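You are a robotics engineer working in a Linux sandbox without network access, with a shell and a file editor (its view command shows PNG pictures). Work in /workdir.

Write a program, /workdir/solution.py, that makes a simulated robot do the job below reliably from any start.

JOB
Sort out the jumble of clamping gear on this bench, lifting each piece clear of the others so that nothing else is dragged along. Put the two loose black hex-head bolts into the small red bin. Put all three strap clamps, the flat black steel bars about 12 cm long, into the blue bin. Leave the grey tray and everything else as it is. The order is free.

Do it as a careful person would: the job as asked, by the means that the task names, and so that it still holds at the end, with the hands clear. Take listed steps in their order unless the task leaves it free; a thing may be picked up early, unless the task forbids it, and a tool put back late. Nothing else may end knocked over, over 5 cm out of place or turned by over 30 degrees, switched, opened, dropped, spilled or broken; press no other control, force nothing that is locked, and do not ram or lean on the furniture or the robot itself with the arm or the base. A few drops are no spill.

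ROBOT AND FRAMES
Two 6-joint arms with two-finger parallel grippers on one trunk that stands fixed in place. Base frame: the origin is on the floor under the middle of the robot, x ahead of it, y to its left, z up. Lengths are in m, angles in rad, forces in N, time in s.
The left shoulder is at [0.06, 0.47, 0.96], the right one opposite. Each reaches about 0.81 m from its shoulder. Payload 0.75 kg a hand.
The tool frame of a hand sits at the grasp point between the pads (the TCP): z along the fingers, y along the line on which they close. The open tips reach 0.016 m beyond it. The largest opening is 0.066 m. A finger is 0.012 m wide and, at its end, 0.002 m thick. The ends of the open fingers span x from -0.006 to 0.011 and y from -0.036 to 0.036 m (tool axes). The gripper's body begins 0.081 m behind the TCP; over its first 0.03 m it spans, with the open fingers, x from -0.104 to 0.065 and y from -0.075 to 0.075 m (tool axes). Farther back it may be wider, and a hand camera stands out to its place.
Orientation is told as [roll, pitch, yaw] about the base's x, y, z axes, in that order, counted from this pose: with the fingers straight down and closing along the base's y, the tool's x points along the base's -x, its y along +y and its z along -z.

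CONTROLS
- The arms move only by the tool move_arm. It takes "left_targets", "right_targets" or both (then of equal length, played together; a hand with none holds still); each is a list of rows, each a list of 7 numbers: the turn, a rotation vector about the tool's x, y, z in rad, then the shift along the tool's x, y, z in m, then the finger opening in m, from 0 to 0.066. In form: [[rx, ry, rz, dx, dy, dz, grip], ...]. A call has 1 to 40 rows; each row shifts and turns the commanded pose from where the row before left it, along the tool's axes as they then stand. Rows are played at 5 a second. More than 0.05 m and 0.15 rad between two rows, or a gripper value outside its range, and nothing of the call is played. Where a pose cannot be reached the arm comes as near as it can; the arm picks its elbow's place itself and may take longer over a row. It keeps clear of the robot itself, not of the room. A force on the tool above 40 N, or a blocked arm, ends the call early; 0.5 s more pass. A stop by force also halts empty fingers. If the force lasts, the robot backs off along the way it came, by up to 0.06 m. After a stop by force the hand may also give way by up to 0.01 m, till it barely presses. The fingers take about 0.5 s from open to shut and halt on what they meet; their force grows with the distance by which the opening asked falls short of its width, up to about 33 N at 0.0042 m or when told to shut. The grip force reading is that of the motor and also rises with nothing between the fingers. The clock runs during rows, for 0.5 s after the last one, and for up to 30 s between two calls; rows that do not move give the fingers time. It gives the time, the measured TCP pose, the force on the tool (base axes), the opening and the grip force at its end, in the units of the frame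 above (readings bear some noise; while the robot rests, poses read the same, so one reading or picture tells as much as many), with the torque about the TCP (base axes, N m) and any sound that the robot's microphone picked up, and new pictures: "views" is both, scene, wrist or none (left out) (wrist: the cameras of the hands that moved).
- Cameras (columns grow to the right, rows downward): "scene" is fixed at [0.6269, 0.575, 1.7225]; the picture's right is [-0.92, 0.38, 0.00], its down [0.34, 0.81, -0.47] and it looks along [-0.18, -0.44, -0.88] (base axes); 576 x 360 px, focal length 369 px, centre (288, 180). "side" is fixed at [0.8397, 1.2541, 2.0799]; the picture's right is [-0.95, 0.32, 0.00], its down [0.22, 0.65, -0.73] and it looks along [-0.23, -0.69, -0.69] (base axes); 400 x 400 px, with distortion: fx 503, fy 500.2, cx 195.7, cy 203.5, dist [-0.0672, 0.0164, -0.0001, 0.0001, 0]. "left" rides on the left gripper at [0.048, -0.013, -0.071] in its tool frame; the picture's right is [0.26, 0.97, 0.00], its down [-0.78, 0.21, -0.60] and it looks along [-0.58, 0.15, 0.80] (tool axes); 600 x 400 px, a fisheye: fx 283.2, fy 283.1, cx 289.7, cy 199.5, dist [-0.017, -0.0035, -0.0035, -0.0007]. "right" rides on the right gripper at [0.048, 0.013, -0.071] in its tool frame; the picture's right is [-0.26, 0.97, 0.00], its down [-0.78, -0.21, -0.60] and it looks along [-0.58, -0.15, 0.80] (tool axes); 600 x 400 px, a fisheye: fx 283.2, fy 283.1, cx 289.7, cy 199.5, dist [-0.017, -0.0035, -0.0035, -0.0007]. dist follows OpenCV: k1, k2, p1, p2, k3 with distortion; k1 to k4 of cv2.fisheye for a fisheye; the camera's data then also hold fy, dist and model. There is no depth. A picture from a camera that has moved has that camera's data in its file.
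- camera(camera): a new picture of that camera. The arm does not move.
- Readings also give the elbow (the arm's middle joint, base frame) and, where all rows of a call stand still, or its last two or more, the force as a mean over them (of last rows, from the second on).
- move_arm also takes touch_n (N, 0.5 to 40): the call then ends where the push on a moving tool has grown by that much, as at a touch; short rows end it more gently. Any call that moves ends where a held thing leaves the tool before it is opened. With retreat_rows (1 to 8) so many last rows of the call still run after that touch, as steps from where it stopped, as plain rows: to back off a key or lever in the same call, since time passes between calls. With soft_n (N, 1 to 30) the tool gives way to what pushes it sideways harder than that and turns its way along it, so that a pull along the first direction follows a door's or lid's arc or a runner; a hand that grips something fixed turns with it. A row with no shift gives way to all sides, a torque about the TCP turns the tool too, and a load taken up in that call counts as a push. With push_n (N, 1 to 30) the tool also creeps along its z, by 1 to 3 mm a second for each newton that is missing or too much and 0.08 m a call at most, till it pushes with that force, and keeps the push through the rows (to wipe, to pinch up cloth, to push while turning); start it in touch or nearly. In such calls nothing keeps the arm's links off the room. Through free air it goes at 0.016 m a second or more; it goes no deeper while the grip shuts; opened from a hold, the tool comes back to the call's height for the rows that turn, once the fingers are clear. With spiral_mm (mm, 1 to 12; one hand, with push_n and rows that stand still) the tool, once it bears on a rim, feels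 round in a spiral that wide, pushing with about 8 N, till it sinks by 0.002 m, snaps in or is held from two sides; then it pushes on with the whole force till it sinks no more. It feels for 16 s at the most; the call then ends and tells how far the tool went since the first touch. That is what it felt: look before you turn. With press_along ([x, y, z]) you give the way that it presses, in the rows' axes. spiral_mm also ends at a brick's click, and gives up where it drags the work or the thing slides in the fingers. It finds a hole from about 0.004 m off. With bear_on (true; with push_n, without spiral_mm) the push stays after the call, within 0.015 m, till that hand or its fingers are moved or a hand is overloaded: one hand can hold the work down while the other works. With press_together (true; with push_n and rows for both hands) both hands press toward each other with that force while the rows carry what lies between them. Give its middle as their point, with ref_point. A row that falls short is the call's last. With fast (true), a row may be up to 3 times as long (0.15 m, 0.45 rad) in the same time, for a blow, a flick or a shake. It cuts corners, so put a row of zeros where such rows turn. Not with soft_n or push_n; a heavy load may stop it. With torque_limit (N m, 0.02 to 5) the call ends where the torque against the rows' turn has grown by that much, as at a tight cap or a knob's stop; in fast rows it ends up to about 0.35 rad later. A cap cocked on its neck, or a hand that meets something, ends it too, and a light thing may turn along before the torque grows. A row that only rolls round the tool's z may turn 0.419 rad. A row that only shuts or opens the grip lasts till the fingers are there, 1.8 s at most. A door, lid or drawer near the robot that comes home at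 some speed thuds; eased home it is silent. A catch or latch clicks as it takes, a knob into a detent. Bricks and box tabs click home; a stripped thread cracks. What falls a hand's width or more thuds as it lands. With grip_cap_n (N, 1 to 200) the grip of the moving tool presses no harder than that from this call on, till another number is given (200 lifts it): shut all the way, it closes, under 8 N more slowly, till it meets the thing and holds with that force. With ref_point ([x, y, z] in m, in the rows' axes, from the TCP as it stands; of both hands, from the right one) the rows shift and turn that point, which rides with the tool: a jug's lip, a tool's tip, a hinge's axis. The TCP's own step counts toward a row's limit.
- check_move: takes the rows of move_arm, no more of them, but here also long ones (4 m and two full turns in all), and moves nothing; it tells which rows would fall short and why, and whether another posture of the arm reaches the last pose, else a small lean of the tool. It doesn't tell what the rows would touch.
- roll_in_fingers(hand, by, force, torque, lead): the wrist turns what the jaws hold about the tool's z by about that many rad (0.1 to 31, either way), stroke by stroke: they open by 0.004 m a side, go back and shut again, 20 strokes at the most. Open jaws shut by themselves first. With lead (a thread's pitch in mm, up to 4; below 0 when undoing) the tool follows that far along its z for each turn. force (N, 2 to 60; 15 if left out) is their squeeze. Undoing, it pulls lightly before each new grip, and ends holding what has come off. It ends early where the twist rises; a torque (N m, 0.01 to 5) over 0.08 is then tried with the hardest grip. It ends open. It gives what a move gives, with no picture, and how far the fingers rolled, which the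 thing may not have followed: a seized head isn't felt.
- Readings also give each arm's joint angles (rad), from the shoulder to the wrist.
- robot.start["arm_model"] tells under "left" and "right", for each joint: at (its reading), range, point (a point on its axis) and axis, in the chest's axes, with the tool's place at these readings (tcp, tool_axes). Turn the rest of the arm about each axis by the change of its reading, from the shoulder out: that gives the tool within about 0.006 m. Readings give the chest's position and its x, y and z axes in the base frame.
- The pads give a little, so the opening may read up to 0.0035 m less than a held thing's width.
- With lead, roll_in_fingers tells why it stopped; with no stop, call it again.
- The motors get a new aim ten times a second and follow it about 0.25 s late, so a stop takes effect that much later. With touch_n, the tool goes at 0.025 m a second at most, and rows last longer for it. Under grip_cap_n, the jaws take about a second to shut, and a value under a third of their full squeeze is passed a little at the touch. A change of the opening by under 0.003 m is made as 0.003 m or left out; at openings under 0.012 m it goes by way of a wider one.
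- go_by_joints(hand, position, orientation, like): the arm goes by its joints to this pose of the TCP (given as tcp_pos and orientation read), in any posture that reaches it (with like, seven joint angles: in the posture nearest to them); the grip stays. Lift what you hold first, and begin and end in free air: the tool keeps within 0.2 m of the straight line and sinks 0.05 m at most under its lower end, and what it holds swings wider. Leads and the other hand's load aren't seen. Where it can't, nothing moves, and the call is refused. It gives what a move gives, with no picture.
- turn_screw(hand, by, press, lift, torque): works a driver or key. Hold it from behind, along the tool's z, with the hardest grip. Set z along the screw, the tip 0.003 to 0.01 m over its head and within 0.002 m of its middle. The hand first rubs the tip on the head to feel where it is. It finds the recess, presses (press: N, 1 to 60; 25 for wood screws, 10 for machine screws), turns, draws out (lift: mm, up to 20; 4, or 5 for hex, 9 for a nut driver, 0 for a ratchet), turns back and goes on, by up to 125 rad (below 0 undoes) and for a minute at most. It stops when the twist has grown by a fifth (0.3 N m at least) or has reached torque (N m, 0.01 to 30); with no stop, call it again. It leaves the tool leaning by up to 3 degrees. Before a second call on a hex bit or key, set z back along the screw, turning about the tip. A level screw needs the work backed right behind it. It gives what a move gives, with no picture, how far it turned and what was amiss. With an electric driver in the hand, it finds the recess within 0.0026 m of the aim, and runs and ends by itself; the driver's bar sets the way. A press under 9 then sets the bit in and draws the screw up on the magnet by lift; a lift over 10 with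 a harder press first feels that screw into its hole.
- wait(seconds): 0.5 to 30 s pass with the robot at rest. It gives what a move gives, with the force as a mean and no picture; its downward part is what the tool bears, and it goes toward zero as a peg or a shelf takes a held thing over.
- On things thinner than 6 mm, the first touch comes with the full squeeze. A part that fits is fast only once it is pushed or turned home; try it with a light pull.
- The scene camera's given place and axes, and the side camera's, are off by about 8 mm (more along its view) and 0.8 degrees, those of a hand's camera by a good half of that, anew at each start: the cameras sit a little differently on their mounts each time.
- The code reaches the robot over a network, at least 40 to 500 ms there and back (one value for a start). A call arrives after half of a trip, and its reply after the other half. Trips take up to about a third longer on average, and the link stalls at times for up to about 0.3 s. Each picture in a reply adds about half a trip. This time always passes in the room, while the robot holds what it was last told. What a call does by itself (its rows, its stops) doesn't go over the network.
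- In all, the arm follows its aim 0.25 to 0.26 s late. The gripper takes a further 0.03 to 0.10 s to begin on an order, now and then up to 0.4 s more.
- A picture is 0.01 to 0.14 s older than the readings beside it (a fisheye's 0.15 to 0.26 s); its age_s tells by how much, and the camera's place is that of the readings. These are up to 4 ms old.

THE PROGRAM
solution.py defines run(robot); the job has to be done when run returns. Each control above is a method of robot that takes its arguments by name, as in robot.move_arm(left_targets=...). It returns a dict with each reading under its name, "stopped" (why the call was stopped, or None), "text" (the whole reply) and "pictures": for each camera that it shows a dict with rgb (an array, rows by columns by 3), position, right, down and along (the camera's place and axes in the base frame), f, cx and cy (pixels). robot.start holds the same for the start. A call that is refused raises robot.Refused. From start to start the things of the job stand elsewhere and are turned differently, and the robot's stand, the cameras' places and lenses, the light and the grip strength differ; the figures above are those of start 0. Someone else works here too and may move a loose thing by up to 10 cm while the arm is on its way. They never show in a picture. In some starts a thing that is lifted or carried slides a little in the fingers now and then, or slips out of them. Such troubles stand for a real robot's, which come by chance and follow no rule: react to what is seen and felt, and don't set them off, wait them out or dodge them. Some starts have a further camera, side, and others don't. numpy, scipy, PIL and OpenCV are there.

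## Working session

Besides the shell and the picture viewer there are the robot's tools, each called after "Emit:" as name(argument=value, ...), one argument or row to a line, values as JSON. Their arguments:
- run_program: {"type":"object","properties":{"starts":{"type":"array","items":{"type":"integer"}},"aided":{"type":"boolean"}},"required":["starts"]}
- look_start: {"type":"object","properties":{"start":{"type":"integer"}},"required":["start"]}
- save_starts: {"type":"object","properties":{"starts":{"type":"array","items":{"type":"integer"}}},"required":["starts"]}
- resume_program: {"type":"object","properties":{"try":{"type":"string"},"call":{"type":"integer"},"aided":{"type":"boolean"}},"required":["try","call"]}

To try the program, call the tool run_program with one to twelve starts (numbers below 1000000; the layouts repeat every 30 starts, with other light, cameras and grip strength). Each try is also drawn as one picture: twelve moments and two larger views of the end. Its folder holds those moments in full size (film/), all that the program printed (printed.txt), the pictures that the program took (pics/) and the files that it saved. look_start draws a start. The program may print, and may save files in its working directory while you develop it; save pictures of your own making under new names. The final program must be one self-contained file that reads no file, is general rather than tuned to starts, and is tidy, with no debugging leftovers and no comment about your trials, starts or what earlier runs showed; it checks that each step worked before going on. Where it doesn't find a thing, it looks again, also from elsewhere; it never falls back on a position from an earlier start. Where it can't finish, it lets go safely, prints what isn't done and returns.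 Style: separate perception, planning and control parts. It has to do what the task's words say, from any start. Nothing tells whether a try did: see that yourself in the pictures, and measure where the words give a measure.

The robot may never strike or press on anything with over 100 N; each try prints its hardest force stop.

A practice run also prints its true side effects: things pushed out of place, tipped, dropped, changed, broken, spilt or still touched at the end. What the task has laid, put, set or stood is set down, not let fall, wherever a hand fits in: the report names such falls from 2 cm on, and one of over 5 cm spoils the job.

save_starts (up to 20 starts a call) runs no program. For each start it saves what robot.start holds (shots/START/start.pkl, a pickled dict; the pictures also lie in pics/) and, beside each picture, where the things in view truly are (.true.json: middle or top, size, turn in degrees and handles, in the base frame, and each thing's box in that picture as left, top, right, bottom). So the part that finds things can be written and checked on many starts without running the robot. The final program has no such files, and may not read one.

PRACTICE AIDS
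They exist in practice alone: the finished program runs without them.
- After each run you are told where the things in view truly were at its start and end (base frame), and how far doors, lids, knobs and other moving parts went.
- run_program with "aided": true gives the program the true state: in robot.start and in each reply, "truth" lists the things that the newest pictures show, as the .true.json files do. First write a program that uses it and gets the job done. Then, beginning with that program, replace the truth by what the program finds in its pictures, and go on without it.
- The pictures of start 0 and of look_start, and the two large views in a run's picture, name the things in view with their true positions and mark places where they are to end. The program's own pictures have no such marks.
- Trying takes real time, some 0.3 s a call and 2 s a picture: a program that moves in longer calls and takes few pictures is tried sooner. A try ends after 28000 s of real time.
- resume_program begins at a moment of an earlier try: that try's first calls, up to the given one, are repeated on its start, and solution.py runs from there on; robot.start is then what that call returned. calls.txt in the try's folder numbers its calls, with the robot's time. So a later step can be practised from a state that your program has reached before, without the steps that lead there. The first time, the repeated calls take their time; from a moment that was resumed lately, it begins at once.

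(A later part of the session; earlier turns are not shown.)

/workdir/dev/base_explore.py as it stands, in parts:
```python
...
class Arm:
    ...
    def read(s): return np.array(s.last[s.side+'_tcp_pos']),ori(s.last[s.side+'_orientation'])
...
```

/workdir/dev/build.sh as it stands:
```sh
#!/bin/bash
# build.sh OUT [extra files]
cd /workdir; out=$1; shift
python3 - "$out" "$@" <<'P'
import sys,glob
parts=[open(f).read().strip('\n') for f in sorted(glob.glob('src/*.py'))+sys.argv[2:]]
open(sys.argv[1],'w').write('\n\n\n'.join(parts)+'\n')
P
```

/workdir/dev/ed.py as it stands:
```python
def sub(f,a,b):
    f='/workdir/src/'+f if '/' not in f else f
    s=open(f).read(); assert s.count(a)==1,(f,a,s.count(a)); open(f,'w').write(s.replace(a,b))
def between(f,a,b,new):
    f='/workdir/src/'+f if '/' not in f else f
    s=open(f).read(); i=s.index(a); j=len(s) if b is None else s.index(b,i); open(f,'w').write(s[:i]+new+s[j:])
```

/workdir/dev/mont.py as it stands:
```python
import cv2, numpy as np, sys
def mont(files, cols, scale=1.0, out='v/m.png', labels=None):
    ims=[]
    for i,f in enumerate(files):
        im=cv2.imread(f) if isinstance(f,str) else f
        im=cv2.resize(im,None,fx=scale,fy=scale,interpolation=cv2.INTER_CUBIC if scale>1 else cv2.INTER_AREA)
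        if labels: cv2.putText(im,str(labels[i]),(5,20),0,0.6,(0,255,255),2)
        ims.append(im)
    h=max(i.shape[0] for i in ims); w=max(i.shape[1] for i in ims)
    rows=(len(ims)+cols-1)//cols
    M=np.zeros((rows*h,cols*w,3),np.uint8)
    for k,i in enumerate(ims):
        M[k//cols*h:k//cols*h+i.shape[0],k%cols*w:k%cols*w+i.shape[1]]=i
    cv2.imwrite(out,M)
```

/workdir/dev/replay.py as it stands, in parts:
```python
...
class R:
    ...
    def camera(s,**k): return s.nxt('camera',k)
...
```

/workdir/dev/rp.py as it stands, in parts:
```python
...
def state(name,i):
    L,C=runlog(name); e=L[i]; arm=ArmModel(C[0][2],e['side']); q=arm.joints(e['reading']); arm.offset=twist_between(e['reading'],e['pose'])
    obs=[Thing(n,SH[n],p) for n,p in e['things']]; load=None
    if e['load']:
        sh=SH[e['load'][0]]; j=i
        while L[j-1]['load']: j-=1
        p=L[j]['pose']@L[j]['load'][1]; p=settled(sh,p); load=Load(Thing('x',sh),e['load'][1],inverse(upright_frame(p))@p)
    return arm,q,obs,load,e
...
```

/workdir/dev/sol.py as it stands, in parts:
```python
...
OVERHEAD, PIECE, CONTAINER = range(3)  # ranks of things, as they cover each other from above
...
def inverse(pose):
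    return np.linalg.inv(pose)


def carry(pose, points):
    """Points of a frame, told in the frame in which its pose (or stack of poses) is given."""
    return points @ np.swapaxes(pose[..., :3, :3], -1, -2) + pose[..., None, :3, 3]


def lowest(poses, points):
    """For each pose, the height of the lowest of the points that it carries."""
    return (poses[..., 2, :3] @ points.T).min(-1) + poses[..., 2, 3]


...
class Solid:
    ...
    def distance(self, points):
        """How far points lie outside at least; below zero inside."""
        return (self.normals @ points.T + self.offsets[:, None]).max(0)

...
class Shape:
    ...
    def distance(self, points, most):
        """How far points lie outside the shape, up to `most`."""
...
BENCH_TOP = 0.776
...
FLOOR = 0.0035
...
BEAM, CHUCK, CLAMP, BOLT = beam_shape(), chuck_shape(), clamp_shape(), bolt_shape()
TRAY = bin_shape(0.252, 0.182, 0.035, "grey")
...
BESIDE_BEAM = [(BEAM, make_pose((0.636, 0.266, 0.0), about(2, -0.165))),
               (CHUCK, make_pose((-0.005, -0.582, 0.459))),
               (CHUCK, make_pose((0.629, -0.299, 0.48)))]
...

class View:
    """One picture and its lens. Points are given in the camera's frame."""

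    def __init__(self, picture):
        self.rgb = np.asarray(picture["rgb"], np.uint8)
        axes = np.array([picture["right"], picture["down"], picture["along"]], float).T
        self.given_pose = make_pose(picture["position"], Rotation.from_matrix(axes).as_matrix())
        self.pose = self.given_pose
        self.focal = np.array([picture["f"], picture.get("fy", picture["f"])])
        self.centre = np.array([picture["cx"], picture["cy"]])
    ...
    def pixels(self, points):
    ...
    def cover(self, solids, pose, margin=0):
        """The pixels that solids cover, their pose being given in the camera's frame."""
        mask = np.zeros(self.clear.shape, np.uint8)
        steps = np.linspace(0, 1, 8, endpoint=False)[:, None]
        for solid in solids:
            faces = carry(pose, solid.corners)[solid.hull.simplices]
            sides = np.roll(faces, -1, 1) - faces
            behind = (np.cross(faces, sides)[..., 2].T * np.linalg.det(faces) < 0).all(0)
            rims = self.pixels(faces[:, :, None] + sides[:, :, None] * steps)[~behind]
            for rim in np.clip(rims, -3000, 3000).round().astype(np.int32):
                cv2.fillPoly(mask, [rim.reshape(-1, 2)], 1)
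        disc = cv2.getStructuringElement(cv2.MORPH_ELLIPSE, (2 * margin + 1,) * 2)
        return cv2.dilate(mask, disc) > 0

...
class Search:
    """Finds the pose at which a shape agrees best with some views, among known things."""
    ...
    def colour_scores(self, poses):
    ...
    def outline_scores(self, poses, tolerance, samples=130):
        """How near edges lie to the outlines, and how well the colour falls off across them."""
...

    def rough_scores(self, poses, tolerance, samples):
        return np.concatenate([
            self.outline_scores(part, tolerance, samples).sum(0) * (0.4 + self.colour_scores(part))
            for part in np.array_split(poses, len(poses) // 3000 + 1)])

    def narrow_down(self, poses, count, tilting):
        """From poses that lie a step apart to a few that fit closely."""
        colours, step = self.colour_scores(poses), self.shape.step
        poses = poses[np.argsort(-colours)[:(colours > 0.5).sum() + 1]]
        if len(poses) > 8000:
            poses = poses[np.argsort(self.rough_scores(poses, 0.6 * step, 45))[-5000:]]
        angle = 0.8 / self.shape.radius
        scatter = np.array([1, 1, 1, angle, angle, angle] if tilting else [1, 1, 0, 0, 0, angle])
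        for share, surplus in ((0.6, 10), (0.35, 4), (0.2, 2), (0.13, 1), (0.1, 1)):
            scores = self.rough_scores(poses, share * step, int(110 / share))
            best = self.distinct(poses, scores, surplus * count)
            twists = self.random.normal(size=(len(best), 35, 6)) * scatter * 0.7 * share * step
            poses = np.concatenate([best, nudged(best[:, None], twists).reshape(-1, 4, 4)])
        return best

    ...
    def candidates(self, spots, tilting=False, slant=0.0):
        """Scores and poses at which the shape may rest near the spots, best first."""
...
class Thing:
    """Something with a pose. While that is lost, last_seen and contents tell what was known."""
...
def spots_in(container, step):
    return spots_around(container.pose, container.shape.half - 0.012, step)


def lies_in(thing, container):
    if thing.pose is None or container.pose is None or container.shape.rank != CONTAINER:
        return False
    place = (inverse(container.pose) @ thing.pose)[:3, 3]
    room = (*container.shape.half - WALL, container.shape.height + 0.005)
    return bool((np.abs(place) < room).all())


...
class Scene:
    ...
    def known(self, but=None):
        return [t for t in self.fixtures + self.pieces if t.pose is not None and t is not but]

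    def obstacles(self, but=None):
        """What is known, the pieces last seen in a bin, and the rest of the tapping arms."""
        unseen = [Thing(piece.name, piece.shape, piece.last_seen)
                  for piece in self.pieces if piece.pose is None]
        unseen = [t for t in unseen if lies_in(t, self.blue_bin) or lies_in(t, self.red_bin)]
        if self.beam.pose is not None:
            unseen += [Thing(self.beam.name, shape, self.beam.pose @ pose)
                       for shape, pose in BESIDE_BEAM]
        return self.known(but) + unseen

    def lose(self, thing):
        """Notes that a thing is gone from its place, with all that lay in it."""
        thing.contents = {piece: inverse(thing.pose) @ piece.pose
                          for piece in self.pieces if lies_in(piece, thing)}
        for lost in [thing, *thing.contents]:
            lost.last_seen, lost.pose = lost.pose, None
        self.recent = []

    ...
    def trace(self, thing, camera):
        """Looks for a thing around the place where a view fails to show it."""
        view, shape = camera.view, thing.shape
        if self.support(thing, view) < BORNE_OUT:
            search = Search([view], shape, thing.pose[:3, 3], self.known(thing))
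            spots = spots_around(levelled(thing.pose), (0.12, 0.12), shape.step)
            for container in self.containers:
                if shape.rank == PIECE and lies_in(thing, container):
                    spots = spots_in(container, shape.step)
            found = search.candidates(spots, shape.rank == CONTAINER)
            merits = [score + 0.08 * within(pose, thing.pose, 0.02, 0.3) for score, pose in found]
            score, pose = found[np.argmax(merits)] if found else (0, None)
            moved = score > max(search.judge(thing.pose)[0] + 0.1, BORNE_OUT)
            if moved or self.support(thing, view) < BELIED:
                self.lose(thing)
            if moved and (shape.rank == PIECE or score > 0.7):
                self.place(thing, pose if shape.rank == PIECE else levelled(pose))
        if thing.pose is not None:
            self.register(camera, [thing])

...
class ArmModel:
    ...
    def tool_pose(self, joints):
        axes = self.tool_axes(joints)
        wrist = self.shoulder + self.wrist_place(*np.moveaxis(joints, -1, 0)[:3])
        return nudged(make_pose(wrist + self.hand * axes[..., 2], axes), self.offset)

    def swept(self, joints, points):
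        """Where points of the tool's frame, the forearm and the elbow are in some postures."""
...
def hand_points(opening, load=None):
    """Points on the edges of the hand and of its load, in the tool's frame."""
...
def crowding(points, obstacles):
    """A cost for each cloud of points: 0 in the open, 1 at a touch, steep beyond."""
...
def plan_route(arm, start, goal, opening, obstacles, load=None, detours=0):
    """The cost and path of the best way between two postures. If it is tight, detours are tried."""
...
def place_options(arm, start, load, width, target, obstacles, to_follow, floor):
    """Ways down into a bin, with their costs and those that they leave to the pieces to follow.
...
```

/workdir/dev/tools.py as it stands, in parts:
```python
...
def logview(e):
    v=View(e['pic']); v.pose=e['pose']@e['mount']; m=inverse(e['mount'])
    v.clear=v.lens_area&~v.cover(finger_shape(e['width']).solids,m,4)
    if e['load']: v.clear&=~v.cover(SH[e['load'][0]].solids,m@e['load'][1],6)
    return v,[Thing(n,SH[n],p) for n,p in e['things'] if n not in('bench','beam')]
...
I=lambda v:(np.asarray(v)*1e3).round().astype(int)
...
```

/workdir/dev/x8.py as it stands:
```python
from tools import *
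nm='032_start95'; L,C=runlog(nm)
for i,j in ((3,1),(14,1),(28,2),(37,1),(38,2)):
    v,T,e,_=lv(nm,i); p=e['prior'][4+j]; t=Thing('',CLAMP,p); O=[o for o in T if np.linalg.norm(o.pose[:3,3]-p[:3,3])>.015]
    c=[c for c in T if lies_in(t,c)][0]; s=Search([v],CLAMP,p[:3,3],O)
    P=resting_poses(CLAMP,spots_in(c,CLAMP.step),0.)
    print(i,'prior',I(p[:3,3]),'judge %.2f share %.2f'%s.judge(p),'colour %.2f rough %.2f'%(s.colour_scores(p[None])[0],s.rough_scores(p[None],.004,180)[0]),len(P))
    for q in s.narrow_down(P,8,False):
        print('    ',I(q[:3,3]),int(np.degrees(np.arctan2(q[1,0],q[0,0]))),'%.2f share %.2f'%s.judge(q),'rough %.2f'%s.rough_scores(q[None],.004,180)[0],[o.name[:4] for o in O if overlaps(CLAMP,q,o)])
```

```bash
cd /workdir && PYTHONPATH=dev python3 - <<'E'
from ed import *
between('src/30_view.py','''        for solid in solids:
            faces = carry(pose, solid.corners)''','''        disc = cv2.getStructuringElement''','''        for solid in solids:
            faces = faces_in_front(carry(pose, solid.corners))[:, :, None]
            rims = self.pixels(faces + (np.roll(faces, -1, 1) - faces) * steps)
            for rim in np.clip(rims, -3000, 3000).round().astype(np.int32):
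                cv2.fillPoly(mask, [rim.reshape(-1, 2)], 1)
''')
sub('src/30_view.py','''class View:
''','''def faces_in_front(corners):
    """The triangles around that part of a convex body which lies in front of the camera."""
    front, back = corners[corners[:, 2] > 0], corners[corners[:, 2] <= 0, None]
    if not len(front):
        return np.zeros((0, 3, 3))
    cuts = front + (back - front) * front[:, 2:] / (front[:, 2:] - back[..., 2:])
    corners = np.vstack([front, *cuts])
    return corners[ConvexHull(corners, qhull_options="QJ").simplices]


class View:
''')
between('src/35_search.py','    def rough_scores(self','    def narrow_down','''    def has_room(self, poses):
        """For each pose of a piece, whether its middle line runs clear of the other things."""
        clear, line = np.ones(len(poses), bool), np.linspace(*0.82 * self.shape.ends, 16)
        for other in self.others if self.shape.rank == PIECE else ():
            points = carry(inverse(other.pose) @ poses[clear], line)
            clear[clear] = other.shape.distance(points, 0.003).min(-1) > 0.002
        return clear

    def rough_scores(self, poses, tolerance, samples):
        return np.concatenate([
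            self.outline_scores(part, tolerance, samples).sum(0) * (0.4 + self.colour_scores(part))
            * self.has_room(part) for part in np.array_split(poses, len(poses) // 3000 + 1)])

''')
between('src/50_scene.py','    def obstacles(self, but=None):','    def lose(self, thing):','''    def presumed(self, but=None):
        """What is known, and the missing pieces that were last seen in a bin."""
        unseen = [Thing(piece.name, piece.shape, piece.last_seen)
                  for piece in self.pieces if piece.pose is None]
        return self.known(but) + [piece for piece in unseen
                                  if lies_in(piece, self.blue_bin) or lies_in(piece, self.red_bin)]

    def obstacles(self, but=None):
        """What is presumed to be on the bench, and the rest of the tapping arms."""
        return self.presumed(but) + [Thing(self.beam.name, shape, self.beam.pose @ pose)
                                     for shape, pose in BESIDE_BEAM if self.beam.pose is not None]

''')
sub('src/50_scene.py','search = Search([view], shape, thing.pose[:3, 3], self.known(thing))','search = Search([view], shape, thing.pose[:3, 3], self.presumed(thing))')
E
awk 'length>100' src/*.py; dev/build.sh dev/sol.py; cd dev; export OMP_NUM_THREADS=1; (time python3 x5.py asis > /tmp/a.txt 2>&1) 2>&1 | grep real & python3 x8.py | awk '/prior/{n=0} n++<3'; wait; cat /tmp/a.txt
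```

```text
3 prior [335  74 796] judge 0.48 share 0.80 colour 0.81 rough 1.13 141984
     [335  74 796] 92 0.53 share 0.78 rough 1.28 []
     [336  75 796] -90 0.46 share 0.77 rough 1.12 []
14 prior [320  61 796] judge 0.19 share 1.00 colour 0.77 rough 0.93 141984
     [315  62 796] -111 0.41 share 0.97 rough 0.84 []
     [231 105 796] -102 0.29 share 0.65 rough 1.01 ['tray']
28 prior [624 272 796] judge 0.14 share 0.63 colour 0.91 rough 0.96 102312
     [616 270 796] -63 0.51 share 0.67 rough 1.67 []
     [608 286 796] 113 0.47 share 0.50 rough 1.27 []
37 prior [574 271 796] judge 0.36 share 0.62 colour 0.90 rough 1.76 102312
     [571 270 796] -83 0.56 share 0.62 rough 1.84 []
     [571 270 796] 95 0.48 share 0.62 rough 1.76 []
38 prior [615 271 796] judge 0.21 share 0.59 colour 0.91 rough 1.41 102312
     [610 270 796] 111 0.39 share 0.58 rough 1.30 []
     [611 269 796] -65 0.40 share 0.61 rough 1.24 []
real	4m59.459s
asis b:red 30 true [0.   0.46 0.59] ghost [0.53 0.63 0.67] ghost wins 6 flipped 1
asis b:tra 62 true [0.71 0.73 0.77] ghost [0.52 0.56 0.59] ghost wins 0 flipped 0
asis s:ben 2 true [0.6  0.6  0.61] ghost [0.64 0.68 0.68] ghost wins 1 flipped 2
asis s:blu 14 true [0.67 0.69 0.75] ghost [0.49 0.65 0.68] ghost wins 0 flipped 1
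asis s:tra 117 true [0.   0.51 0.67] ghost [0.48 0.63 0.7 ] ghost wins 5 flipped 49
8:0.00/0.63 9:0.52/0.48 14:0.43/0.61 15:0.57/0.60 20:0.62/0.61 21:0.60/0.68 39:0.73/0.48 45:0.67/0.50
```

```bash
cd /workdir/dev; export OMP_NUM_THREADS=1; cat > x9.py <<'E'
"""x9.py module : two-view search for all five pieces at the first looks"""
import sys,importlib
sys.modules['sol']=importlib.import_module(sys.argv[1])
from tools import *
import time
REL={CLAMP:[(-.03,.034),(.033,.034),(.019,.107)],BOLT:[(-.027,-.069),(.031,-.063)]}
S=[];t0=time.time()
for f in sorted(glob.glob('looks/*.pkl'))[int(sys.argv[2])::2]:
    E=pickle.load(open(f,'rb'))['first']; V=[logview(e)[0] for e in E]; O=[t for t in logview(E[1])[1] if t.shape.rank!=PIECE]
    tr=[t for t in O if t.shape is TRAY]
    if not tr: continue
    sp=spots_in(tr[0],BOLT.step); row=[]
    for sh in (BOLT,BOLT,CLAMP,CLAMP,CLAMP):
        F=Search(V[::-1],sh,sp.mean(0),O).candidates(sp)
        s,p=F[0] if F else (0,None)
        ok=F and np.linalg.norm(p[:2,3]-tr[0].pose[:2,3]-REL[sh],axis=1).min()<.008
        row.append(s if ok else -s)
        if F: O=O+[Thing('',sh,p)]
    S.append(row)
    if min(row)<.55: print(f[10:-4],np.round(row,2))
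print(sys.argv[1],np.percentile(S,[0,10,50],axis=0).round(2),'%.0fs'%(time.time()-t0))
E
(python3 x9.py sol_old 1 > /tmp/a.txt 2>&1 & python3 x9.py sol 1 > /tmp/b.txt 2>&1; wait); cat /tmp/a.txt /tmp/b.txt
```

```text
start3 [0.78 0.72 0.74 0.66 0.55]
start18 [0.74 0.69 0.61 0.55 0.66]
start208 [0.71 0.67 0.64 0.53 0.  ]
sol_old [[0.67 0.65 0.61 0.53 0.  ]
 [0.71 0.68 0.64 0.59 0.55]
 [0.75 0.72 0.73 0.7  0.62]] 270s
start3 [0.78 0.72 0.74 0.67 0.55]
start18 [0.74 0.69 0.61 0.55 0.66]
start129 [0.7  0.69 0.66 0.64 0.55]
sol [[0.67 0.65 0.61 0.55 0.55]
 [0.71 0.69 0.65 0.63 0.57]
 [0.75 0.72 0.74 0.71 0.62]] 309s
```

```bash
cd /workdir; cat src/64_route.py; cat dev/rp.py
```

```text
# --------------------------------------------------------------------------------------
# Planning: routes
# --------------------------------------------------------------------------------------

CARRY_HEIGHTS = BENCH_TOP + np.array([0.086, 0.098, 0.112])  # of the lowest point of hand and load
HEIGHT_COSTS = np.array([1.4, 0.4, 0.0])
CLUTTER_HEIGHT = BENCH_TOP + 0.08  # the other things on the bench stay below it
CEILING = BENCH_TOP + 0.4  # the tapping arm's bars run above it
REAR = 0.08  # the robot's own body stands behind it
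BEST_SIGHT = unit(np.array([-0.32, 0.0, 0.95]))  # from a hand's camera, clear of the fingers
DRAWN_IN, PARKED = (0.42, 1.75), (0.42, 1.5)  # upper arm and elbow
TUCKED_IN = (0.3, 1.85, 0.0, 1.1, 1.5)  # all joints but the swivel
DETOUR = np.array([0.5, 0.4, 0.5, 0.8, 0.6, 1.5])  # how far each joint strays on a detour
ROUTE_LEANS = np.linspace(-0.48, 0.48, 9)
HOPELESS = 15.0  # a plan of this cost is not tried
FINGER_EDGES = FINGER.corners[[(0, 3), (2, 4), (1, 5), (1, 6)], :]
FINGER_POINTS = np.vstack([np.linspace(*edge, 17) for edge in FINGER_EDGES]
                          + [FINGER.points[FINGER.points[:, 2] < -0.038][::2]])


def finger_points(side, offsets):
    return (FINGER_POINTS + np.multiply.outer(offsets, [[0.0, 1.0, 0.0]])) * (1, side, 1)


def hand_points(opening, load=None):
    """Points on the edges of the hand and of its load, in the tool's frame."""
    parts = [HAND.points, HAND.corners] + [finger_points(side, opening / 2) for side in (1, -1)]
    if load is not None:
        shape = load.shape
        spine = np.linspace(*shape.ends, 14)
        parts.append(carry(load.pose, np.vstack([shape.corners, shape.points[::2], spine])))
    return np.vstack(parts)


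def top_of(thing):
    return carry(thing.pose, thing.shape.corners)[:, 2].max()


def crowding(points, obstacles):
    """A cost for each cloud of points: 0 in the open, 1 at a touch, steep beyond."""
    cost, flat = np.zeros(points.shape[:-2]), points.reshape(-1, 3)
    columns = np.ascontiguousarray(flat.T)
    for thing in obstacles:
        bulk, margin = thing.shape.bulk, thing.shape.margin
        corners = carry(thing.pose, bulk.corners).T
        near = ((columns > corners.min(1, keepdims=True) - margin)
                & (columns < corners.max(1, keepdims=True) + margin)).all(0)
        gaps = np.full(len(flat), margin)
        gaps[near] = bulk.distance(carry(inverse(thing.pose), flat[near]), margin)
        gap = gaps.reshape(points.shape[:-1]).min(-1)
        cost += ((1 - gap / margin) ** 2 - 1500 * np.minimum(gap, 0)) * margin / 0.008
    return cost


def low_body_cost(poses):
    """A cost for tool poses that bring the hand's body down among the things on the bench."""
    return (np.maximum(CLUTTER_HEIGHT - lowest(poses, HAND.corners), 0) / 0.035) ** 2


def dense(corners, step=0.07):
    """A path of joint angles through corners, in small steps."""
    parts = [np.linspace(a, b, int(np.abs(b - a).max() / step) + 2)[1:]
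             for a, b in zip(corners, corners[1:])]
    return np.vstack([corners[0]] + parts)


def plumb_path(arm, poses, heights, least_upper=-np.inf):
    """Joint angles at heights straight above tool poses."""
    above = shifted(poses[..., None, :, :], np.multiply.outer(heights, UP))
    return arm.with_upper_arm(arm.joints(above), least_upper)


def over(arm, pose, opening, obstacles):
    """The postures straight above a pose, up to the travelling height or, if cramped, nearly so."""
    rise = CARRY_HEIGHTS[0] - lowest(pose, hand_points(opening))
    path = plumb_path(arm, pose, np.linspace(0, rise, 9))
    costs = crowding(arm.swept(path[6:], hand_points(FULL_OPENING)), obstacles) + (0.8, 0.4, 0)
    return path[:7 + costs.argmin()]


def least_upper_for(shape, joints):
    """The shoulder can hold and lower a heavy load at a distance, but it cannot raise it."""
    return joints[..., UPPER] if shape.heavy else -np.inf


def cheapest_track(costs):
    """A column for each row, beginning and ending by the middle one and never skipping any."""
    columns, middle = np.arange(costs.shape[1]), costs.shape[1] // 2
    totals, track = [1e9 * (columns != middle)], [middle]
    for row in np.minimum(costs, 1e6):
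        totals.append(row + minimum_filter1d(totals[-1], 3))
    for total in totals[:0:-1]:
        track.append(np.where(abs(columns - track[-1]) < 2, total, np.inf).argmin())
    return track[:0:-1]


def raised_path(arm, corners, points, obstacles, leans):
    """The way through some postures, raised above all that is on the bench.

    Where that gives more room, the hand takes on one of the leans.
    """
    path = np.pad(dense(corners), ((len(leans) // 3,), (0,)), "edge")
    layers = np.tile(path[:, None, None], (1, len(leans), len(CARRY_HEIGHTS), 1))
    layers = arm.leaning(layers, layers[..., UPPER], layers[..., ELBOW], leans[:, None])
    poses = arm.tool_pose(path)
    levels, places = lowest(poses, points), poses[:, :2, 3]
    gone, to_go = np.linalg.norm(places - places[[0, -1], None], axis=-1)
    ramps = np.maximum(0.024 - 0.5 * gone, CARRY_HEIGHTS[0] - levels[-1] - 0.25 * to_go).clip(0)
    heights = np.maximum(CARRY_HEIGHTS - np.outer(ramps, (1, 0, 0)), levels[:, None])
    for _ in range(3):
        layers = arm.raised(layers, heights[:, None] - lowest(arm.tool_pose(layers), points))
    costs = HEIGHT_COSTS + arm.strain(layers) + crowding(arm.swept(layers, points[::3]), obstacles)
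    track = np.arange(len(path)), cheapest_track(costs.min(2) + 2.5 * np.abs(leans))
    path = layers[(*track, minimum_filter1d(costs[track].argmin(1), 3))]
    return dense(arm.stepped(dense([corners[0], *path, corners[-1]])))


def path_cost(arm, path, points, obstacles):
    """A cost for coming near things, going astray and tilting; infinite beyond the arm's reach."""
    if arm.leeway(path).min() < min(arm.leeway(path[0]), 0) - 0.02:
        return np.inf
    swept = arm.swept(path, points)
    tops, backs = swept[:, :len(points), 2].max(1), swept[:, :len(points), 0].min(1)
    astray = np.maximum(tops - max(tops[0], CEILING), 3 * (min(backs[0], REAR) - backs))
    costs = crowding(swept, obstacles) + 40 * astray.clip(0)
    tilts = angle_of(-arm.tool_axes(path)[:, 2, 2])
    costs += 6 * np.maximum(tilts - max(tilts[0], tilts[-1], 0.8), 0) ** 2
    unavoidable = max(costs[0] - 3, 0)
    return costs.max() - unavoidable + 0.5 * costs.mean()


def swung_in(arm, start, goal):
    """Two postures just beyond the ends of a way, with the hand leaning toward the shoulder."""
    ends = np.array([start, goal])
    ends[:, SWIVEL] += 0.15 * np.sign(ends[:, SWIVEL] - ends[::-1, SWIVEL])
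    lean = np.pi + 0.2 - np.angle(arm.hand_in_plane(ends)) % (2 * np.pi)
    return arm.leaning(ends, *np.outer(start[1:3], (1, 1)), lean)


def plain_vias(arm, start, goal, heavy):
    """Pairs of postures to pass on a way: straight on, or swivelling at one reach."""
    vias = [np.linspace(start, goal, 4)[1:3]]
    for reach in [start[1:3], goal[1:3]] + ([] if heavy else [DRAWN_IN]):
        vias.append(np.array([np.r_[end[0], reach, end[3:]] for end in (start, goal)]))
    return vias + ([swung_in(arm, start, goal)] if heavy else [])


def plan_route(arm, start, goal, opening, obstacles, load=None, detours=0):
    """The cost and path of the best way between two postures. If it is tight, detours are tried."""
    points, heavy = hand_points(opening, load), load and load.shape.heavy
    plain = plain_vias(arm, start, goal, heavy)
    best_cost, best_path, best_vias = np.inf, None, plain[0]
    random = np.random.default_rng(0)
    for rank in range(len(plain) + detours):
        is_plain = rank < len(plain)
        handicap = 0.15 * rank if is_plain else 9.0 if load else 0.8
        if best_cost < handicap + 0.15:
            break
        if is_plain:
            vias = plain[rank]
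        else:
            parent = best_vias if rank % 3 else plain[random.integers(len(plain))]
            vias = parent + random.normal(size=(2, 6)) * DETOUR * random.random(6) ** 2
            if heavy:
                vias[:, UPPER] = np.sort(vias[:, UPPER]).clip(start[UPPER], goal[UPPER])
        corners = [start, *vias, goal]
        winding = (np.abs(np.diff(corners, axis=0)).sum(0) - np.abs(goal - start)).sum()
        for leans in (np.zeros(1), ROUTE_LEANS):
            path = raised_path(arm, corners, points, obstacles, leans)
            cost = path_cost(arm, path, points, obstacles) + 0.1 * winding + handicap
            if cost < best_cost:
                best_cost, best_path, best_vias = cost, path, vias
            if best_cost < 2 or not is_plain:
                break
    return best_cost, best_path


def plan_unfold(arm, now, obstacles):
    """The way for an arm that is folded back: round to where its elbow has most room, and up."""
    def cost(path):
        tightness = crowding(arm.swept(path, hand_points(FULL_OPENING)), obstacles).max()
        return tightness + np.ptp(path[:, SWIVEL])

    swivels = np.sign(arm.shoulder[1]) * np.linspace(-0.6, 1.2, 7)  # from inward to outward
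    return min((dense([now, np.r_[swivel, now[1:]], np.r_[swivel, TUCKED_IN],
                       np.r_[swivels[0], TUCKED_IN]]) for swivel in swivels), key=cost)


def plan_park(arm, obstacles):
    """A posture near the shoulder with room all round."""
    swivels = -np.sign(arm.shoulder[1]) * np.array([0.15, -0.15, 0.3, 0.45])
    postures = arm.with_wrist(swivels, *np.outer(PARKED, np.ones(4)), FINGERS_DOWN)
    swept, room = arm.swept(postures, hand_points(FULL_OPENING)), np.full(4, 0.06)
    for thing in obstacles:
        gaps = thing.shape.bulk.distance(carry(inverse(thing.pose), swept), 0.06)
        room = np.minimum(room, gaps.min(1))
    return postures[room.argmax()]


def plan_look(arm, now, camera, spots, obstacles, earlier):
    """A posture from which the camera sees most of the spots anew, or None."""
    centre = spots.mean(0)
    bearing = np.arctan2(*(centre - arm.shoulder)[1::-1])
    swing, pitch, spin, distance = combinations(
        (-0.5, 0, 0.5), (0, 0.25, 0.5, 0.75), (-0.8, -0.4, 0, 0.4, 0.8), (0.19, 0.24, 0.3, 0.4))
    axes = about(2, bearing + swing) @ about(1, -pitch) @ about(2, spin) @ FINGERS_DOWN
    ahead = camera.mount[:3, 3] + distance[:, None] * BEST_SIGHT
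    poses = make_pose(centre, axes) @ make_pose(-ahead)
    joints, points, eyes = arm.joints(poses), hand_points(FULL_OPENING), poses @ camera.mount
    shown = camera.view.shows(camera.view.pixels(carry(inverse(eyes), spots))).mean(1)
    costs = (arm.strain(joints) + 3 * crowding(arm.swept(joints, points[::3]), obstacles)
             + 5 * (1 - shown + distance) + 2 * pitch ** 2 + 0.05 * np.abs(joints - now).sum(-1))
    for eye in earlier:
        costs += 3 * np.exp(-((eyes[:, :3, 3] - eye) ** 2).sum(1) / 0.08 ** 2)
    heights = carry(poses, points)[..., 2]
    costs[(heights.min(1) < CARRY_HEIGHTS[1]) | (heights.max(1) > CEILING)] = np.inf
    costs[joints[:, ELBOW] < 0.6] = np.inf
    for i in np.argsort(costs)[:6]:
        if (costs[i] < HOPELESS
                and plan_route(arm, now, joints[i], FULL_OPENING, obstacles)[0] < HOPELESS / 4):
            return joints[i]
    return None
"""replay plan_carry from a logged look: rp.py run look [to_follow]"""
from tools import *
def state(name,i):
    L,C=runlog(name); e=L[i]; arm=ArmModel(C[0][2],e['side']); q=arm.joints(e['reading']); arm.offset=twist_between(e['reading'],e['pose'])
    obs=[Thing(n,SH[n],p) for n,p in e['things']]; load=None
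    if e['load']:
        sh=SH[e['load'][0]]; j=i
        while L[j-1]['load']: j-=1
        p=L[j]['pose']@L[j]['load'][1]; p=settled(sh,p); load=Load(Thing('x',sh),e['load'][1],inverse(upright_frame(p))@p)
    return arm,q,obs,load,e
if __name__=='__main__':
    arm,q,obs,load,e=state(sys.argv[1],int(sys.argv[2])); B=next(t for t in obs if t.shape is (BLUE_BIN if load.shape.heavy else RED_BIN))
    print(q.round(2),I(load.pose[:3,3]),I(obs[0].pose[:3,3]),I(B.pose[:3,3]))
    c,l,w=place_options(arm,q,load,e['width'],B,obs,int(sys.argv[3]),BENCH_TOP+FLOOR); pts=hand_points(e['width']+RELEASE_PLAY/2,load)
    for i in np.argsort(c+l)[:6]:
        p=arm.tool_pose(w[i,-1])@load.pose
        print('%.1f+%.1f'%(c[i],l[i]),I(p[:3,3]),p[:2,0].round(1),w[i,0].round(2),[round(float(crowding(arm.swept(w[i],pts),[t]).max()),1) for t in obs],'route %.1f'%plan_route(arm,q,w[i,0],e['width'],obs,load)[0])
```

```bash
cd /workdir/dev; export OMP_NUM_THREADS=1; sed -i 's/upright_frame/levelled/' rp.py; for i in 4 5; do python3 rp.py 032_start95 $i 2; done; grep -E ' c1[5-8] ' ../runs/032_start95/out.txt | cut -c1-110; cat > x10.py <<'E'
from rp import *
for i in (4,5):
    arm,q,obs,load,e=state('032_start95',i); B=obs[2]
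    c,l,w=place_options(arm,q,load,e['width'],B,obs,2,BENCH_TOP+FLOOR); pts=hand_points(e['width'],load)
    R=[plan_route(arm,q,w[k,0],e['width'],obs,load,60) for k in np.argsort(c+l)[:4]]; cost,path=min(R,key=lambda r:r[0]); print(i,np.round([r[0] for r in R],1))
    sw=arm.swept(path,pts)
    for k in range(0,len(path),max(len(path)//10,1)): print('  ',path[k].round(2),I(arm.tool_pose(path[k])[:3,3]),I(lowest(arm.tool_pose(path[k]),pts)),[round(float(crowding(sw[k:k+1],[t])[0]),1) for t in obs[:3]])
E
python3 x10.py
```

```text
[-0.87  0.66  1.44 -0.27  0.88 -2.35] [ 1  0 13] [387 -91 776] [591 278 776]
4.0+8.3 [572 274 797] [-0.4  0.9] [-0.24  0.66  1.35 -0.48  0.94 -2.09] [3.2, 0.0, 0.5, 0.0, 0.0, 0.0, 0.0, 0.0] route 8.1
4.3+8.3 [573 274 804] [-0.4  0.9] [-0.24  0.66  1.35 -0.47  0.94 -2.09] [3.2, 0.0, 0.5, 0.0, 0.0, 0.0, 0.0, 0.0] route 8.2
5.1+7.7 [533 270 804] [-0.4  0.9] [-0.24  0.66  1.35 -0.48  0.94 -2.09] [3.1, 0.0, 4.3, 0.0, 0.0, 0.0, 0.0, 0.0] route 7.9
4.6+8.3 [573 274 804] [-0.4  0.9] [-0.24  0.66  1.35 -0.48  0.94 -2.1 ] [3.1, 0.0, 0.5, 0.0, 0.0, 0.0, 0.0, 0.0] route 8.0
4.3+8.8 [573 274 803] [-0.2  1. ] [-0.22  0.66  1.37 -0.56  0.93 -1.84] [2.9, 0.0, 0.5, 0.0, 0.0, 0.0, 0.0, 0.0] route 4.3
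5.4+7.7 [533 270 804] [-0.4  0.9] [-0.24  0.66  1.35 -0.48  0.94 -2.09] [3.1, 0.0, 4.3, 0.0, 0.0, 0.0, 0.0, 0.0] route 7.9
[-0.13  0.67  1.29 -0.44  1.63 -2.25] [-2  0 13] [387 -91 776] [591 278 776]
26.8+10.2 [532 270 802] [-0.1  1. ] [-0.23  0.67  1.32 -0.53  0.96 -1.7 ] [25.9, 0.0, 7.1, 0.0, 0.0, 0.0, 0.0, 0.0] route 27.1
26.8+10.2 [534 269 806] [-0.1  1. ] [-0.23  0.67  1.33 -0.54  0.96 -1.7 ] [24.9, 0.0, 5.6, 0.0, 0.0, 0.0, 0.0, 0.0] route 26.0
27.1+10.2 [534 269 806] [-0.1  1. ] [-0.23  0.67  1.33 -0.54  0.96 -1.7 ] [24.9, 0.0, 5.6, 0.0, 0.0, 0.0, 0.0, 0.0] route 26.0
27.1+10.2 [532 270 802] [-0.1  1. ] [-0.23  0.67  1.32 -0.53  0.96 -1.7 ] [25.9, 0.0, 7.1, 0.0, 0.0, 0.0, 0.0, 0.0] route 27.1
27.7+10.2 [531 270 797] [-0.1  1. ] [-0.24  0.67  1.32 -0.52  0.96 -1.7 ] [27.1, 0.0, 3.2, 0.0, 0.0, 0.0, 0.0, 0.0] route 28.3
28.2+10.2 [533 270 803] [-0.2  1. ] [-0.25  0.67  1.32 -0.48  0.95 -1.93] [27.3, 0.0, 5.5, 0.0, 0.0, 0.0, 0.0, 0.0] route 28.8
    l c15 t96 q [-866  655 1445] e [-5  7  0  7 -4 -1] mm [-1 -1 -3] F 18 w 0.0197
  look 4 c16 [334  76 854] [ -5  -1  -4  41 -41 -75] tray:0.76 s2:0.84 1.7s
    l c17 t105 q [-134  673 1290] e [  0  18   2 -10   0   2] mm [-1 -2 -7] F 13 w 0.0197
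  look 5 c18 [426 337 920] [ -7   3  -2  42 -23 -74] tray:0.78 1.9s
4 [8.1 8.2 7.9 8. ]
   [-0.87  0.66  1.44 -0.27  0.88 -2.35] [334  76 854] 811 [0.0, 0.0, 0.0]
   [-0.87  0.66  1.3  -0.23  1.19 -2.44] [323  89 889] 838 [0.2, 0.0, 0.0]
   [-0.87  0.66  1.16 -0.21  1.51 -2.51] [309 105 933] 874 [0.6, 0.0, 0.0]
   [-0.97  0.66  1.12 -0.22  1.44 -2.5 ] [284  62 943] 888 [0.0, 0.0, 0.0]
   [-0.92  0.66  1.16 -0.23  1.7  -2.54] [265 120 944] 881 [0.0, 0.0, 0.0]
   [-0.68  0.66  1.33 -0.28  1.83 -2.55] [284 213 927] 862 [2.1, 0.0, 0.0]
   [-0.35  0.66  1.35 -0.34  1.8  -2.51] [350 290 924] 862 [1.9, 0.0, 0.0]
   [-0.16  0.66  1.25 -0.37  1.67 -2.44] [429 337 931] 874 [0.2, 0.0, 0.0]
   [-0.18  0.66  1.24 -0.39  1.54 -2.37] [454 320 926] 874 [0.5, 0.0, 0.0]
   [-0.22  0.66  1.29 -0.41  1.25 -2.25] [490 296 904] 861 [1.7, 0.0, 0.0]
   [-0.24  0.66  1.34 -0.47  0.98 -2.11] [523 278 894] 862 [3.2, 0.0, 0.0]
5 [27.1 26.  26.  27.1]
   [-0.13  0.67  1.29 -0.44  1.63 -2.25] [426 337 920] 872 [0.1, 0.0, 0.0]
   [-0.13  0.67  1.23 -0.44  1.69 -2.28] [432 336 936] 888 [0.4, 0.0, 0.0]
   [-0.13  0.67  1.23 -0.44  1.69 -2.28] [432 336 936] 888 [0.4, 0.0, 0.0]
   [-0.14  0.67  1.28 -0.45  1.59 -2.21] [436 331 920] 874 [0.2, 0.0, 0.0]
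   [-0.16  0.67  1.27 -0.46  1.49 -2.13] [455 318 916] 874 [0.4, 0.0, 0.0]
   [-0.17  0.67  1.27 -0.47  1.49 -2.09] [451 311 915] 874 [0.7, 0.0, 0.0]
   [-0.19  0.67  1.28 -0.47  1.48 -2.06] [449 304 914] 874 [1.0, 0.0, 0.0]
   [-0.21  0.67  1.31 -0.47  1.45 -2.02] [442 300 904] 864 [0.9, 0.0, 0.0]
   [-0.21  0.67  1.31 -0.47  1.35 -1.96] [462 294 900] 863 [0.7, 0.0, 0.0]
   [-0.22  0.67  1.31 -0.48  1.24 -1.88] [481 286 897] 863 [1.4, 0.0, 0.0]
   [-0.23  0.67  1.3  -0.46  1.3  -1.9 ] [470 287 899] 862 [1.0, 0.0, 0.0]
   [-0.23  0.67  1.31 -0.47  1.18 -1.84] [490 283 895] 862 [1.9, 0.0, 0.0]
   [-0.23  0.67  1.32 -0.5   1.07 -1.77] [510 278 894] 862 [3.1, 0.0, 0.0]
   [-0.23  0.67  1.33 -0.54  0.96 -1.7 ] [530 273 897] 862 [24.9, 0.0, 0.0]
```

```bash
cd /workdir; export OMP_NUM_THREADS=1; cat dev/f3.sh; (cd dev; timeout 500 ./f3.sh bin 0 22 2>&1 | tail -8); dev/build.sh solution.py; rm -rf dev/src_033; cp -r src dev/src_033; md5sum solution.py; python3 -c "import ast;ast.parse(open('solution.py').read())"; awk 'length>100' solution.py | wc -l; grep -n 'open(\|pickle\|imwrite' solution.py; diff dev/safe_029.py solution.py | grep -c '^[<>]'
```

```text
#!/bin/bash
# f3.sh mode starts... : harness on two cores
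cd /workdir; dev/build.sh dev/sol.py; cd dev; export OMP_NUM_THREADS=1; m=$1; shift
echo "$@" | xargs -n1 -P2 python3 fake.py $m 2>&1 | sort -n -s -k1,1
0 chuck 50 beam 7,24 q3 0.55 bin 0 pc 4 lean 0.45 tilt 0.26  1>4 0>4 4 1>5 2>3 2>2 parts bin[33  3] 49s
22 chuck 50 beam 17,25 q3 0.55 bin 1 pc 8 lean 0.70 tilt 0.13  0>4 0>3 4 0>4 2>3 2>3 parts bin[-20 -30] 58s
80d18149395600f156327b036238365c  solution.py
0
63
```

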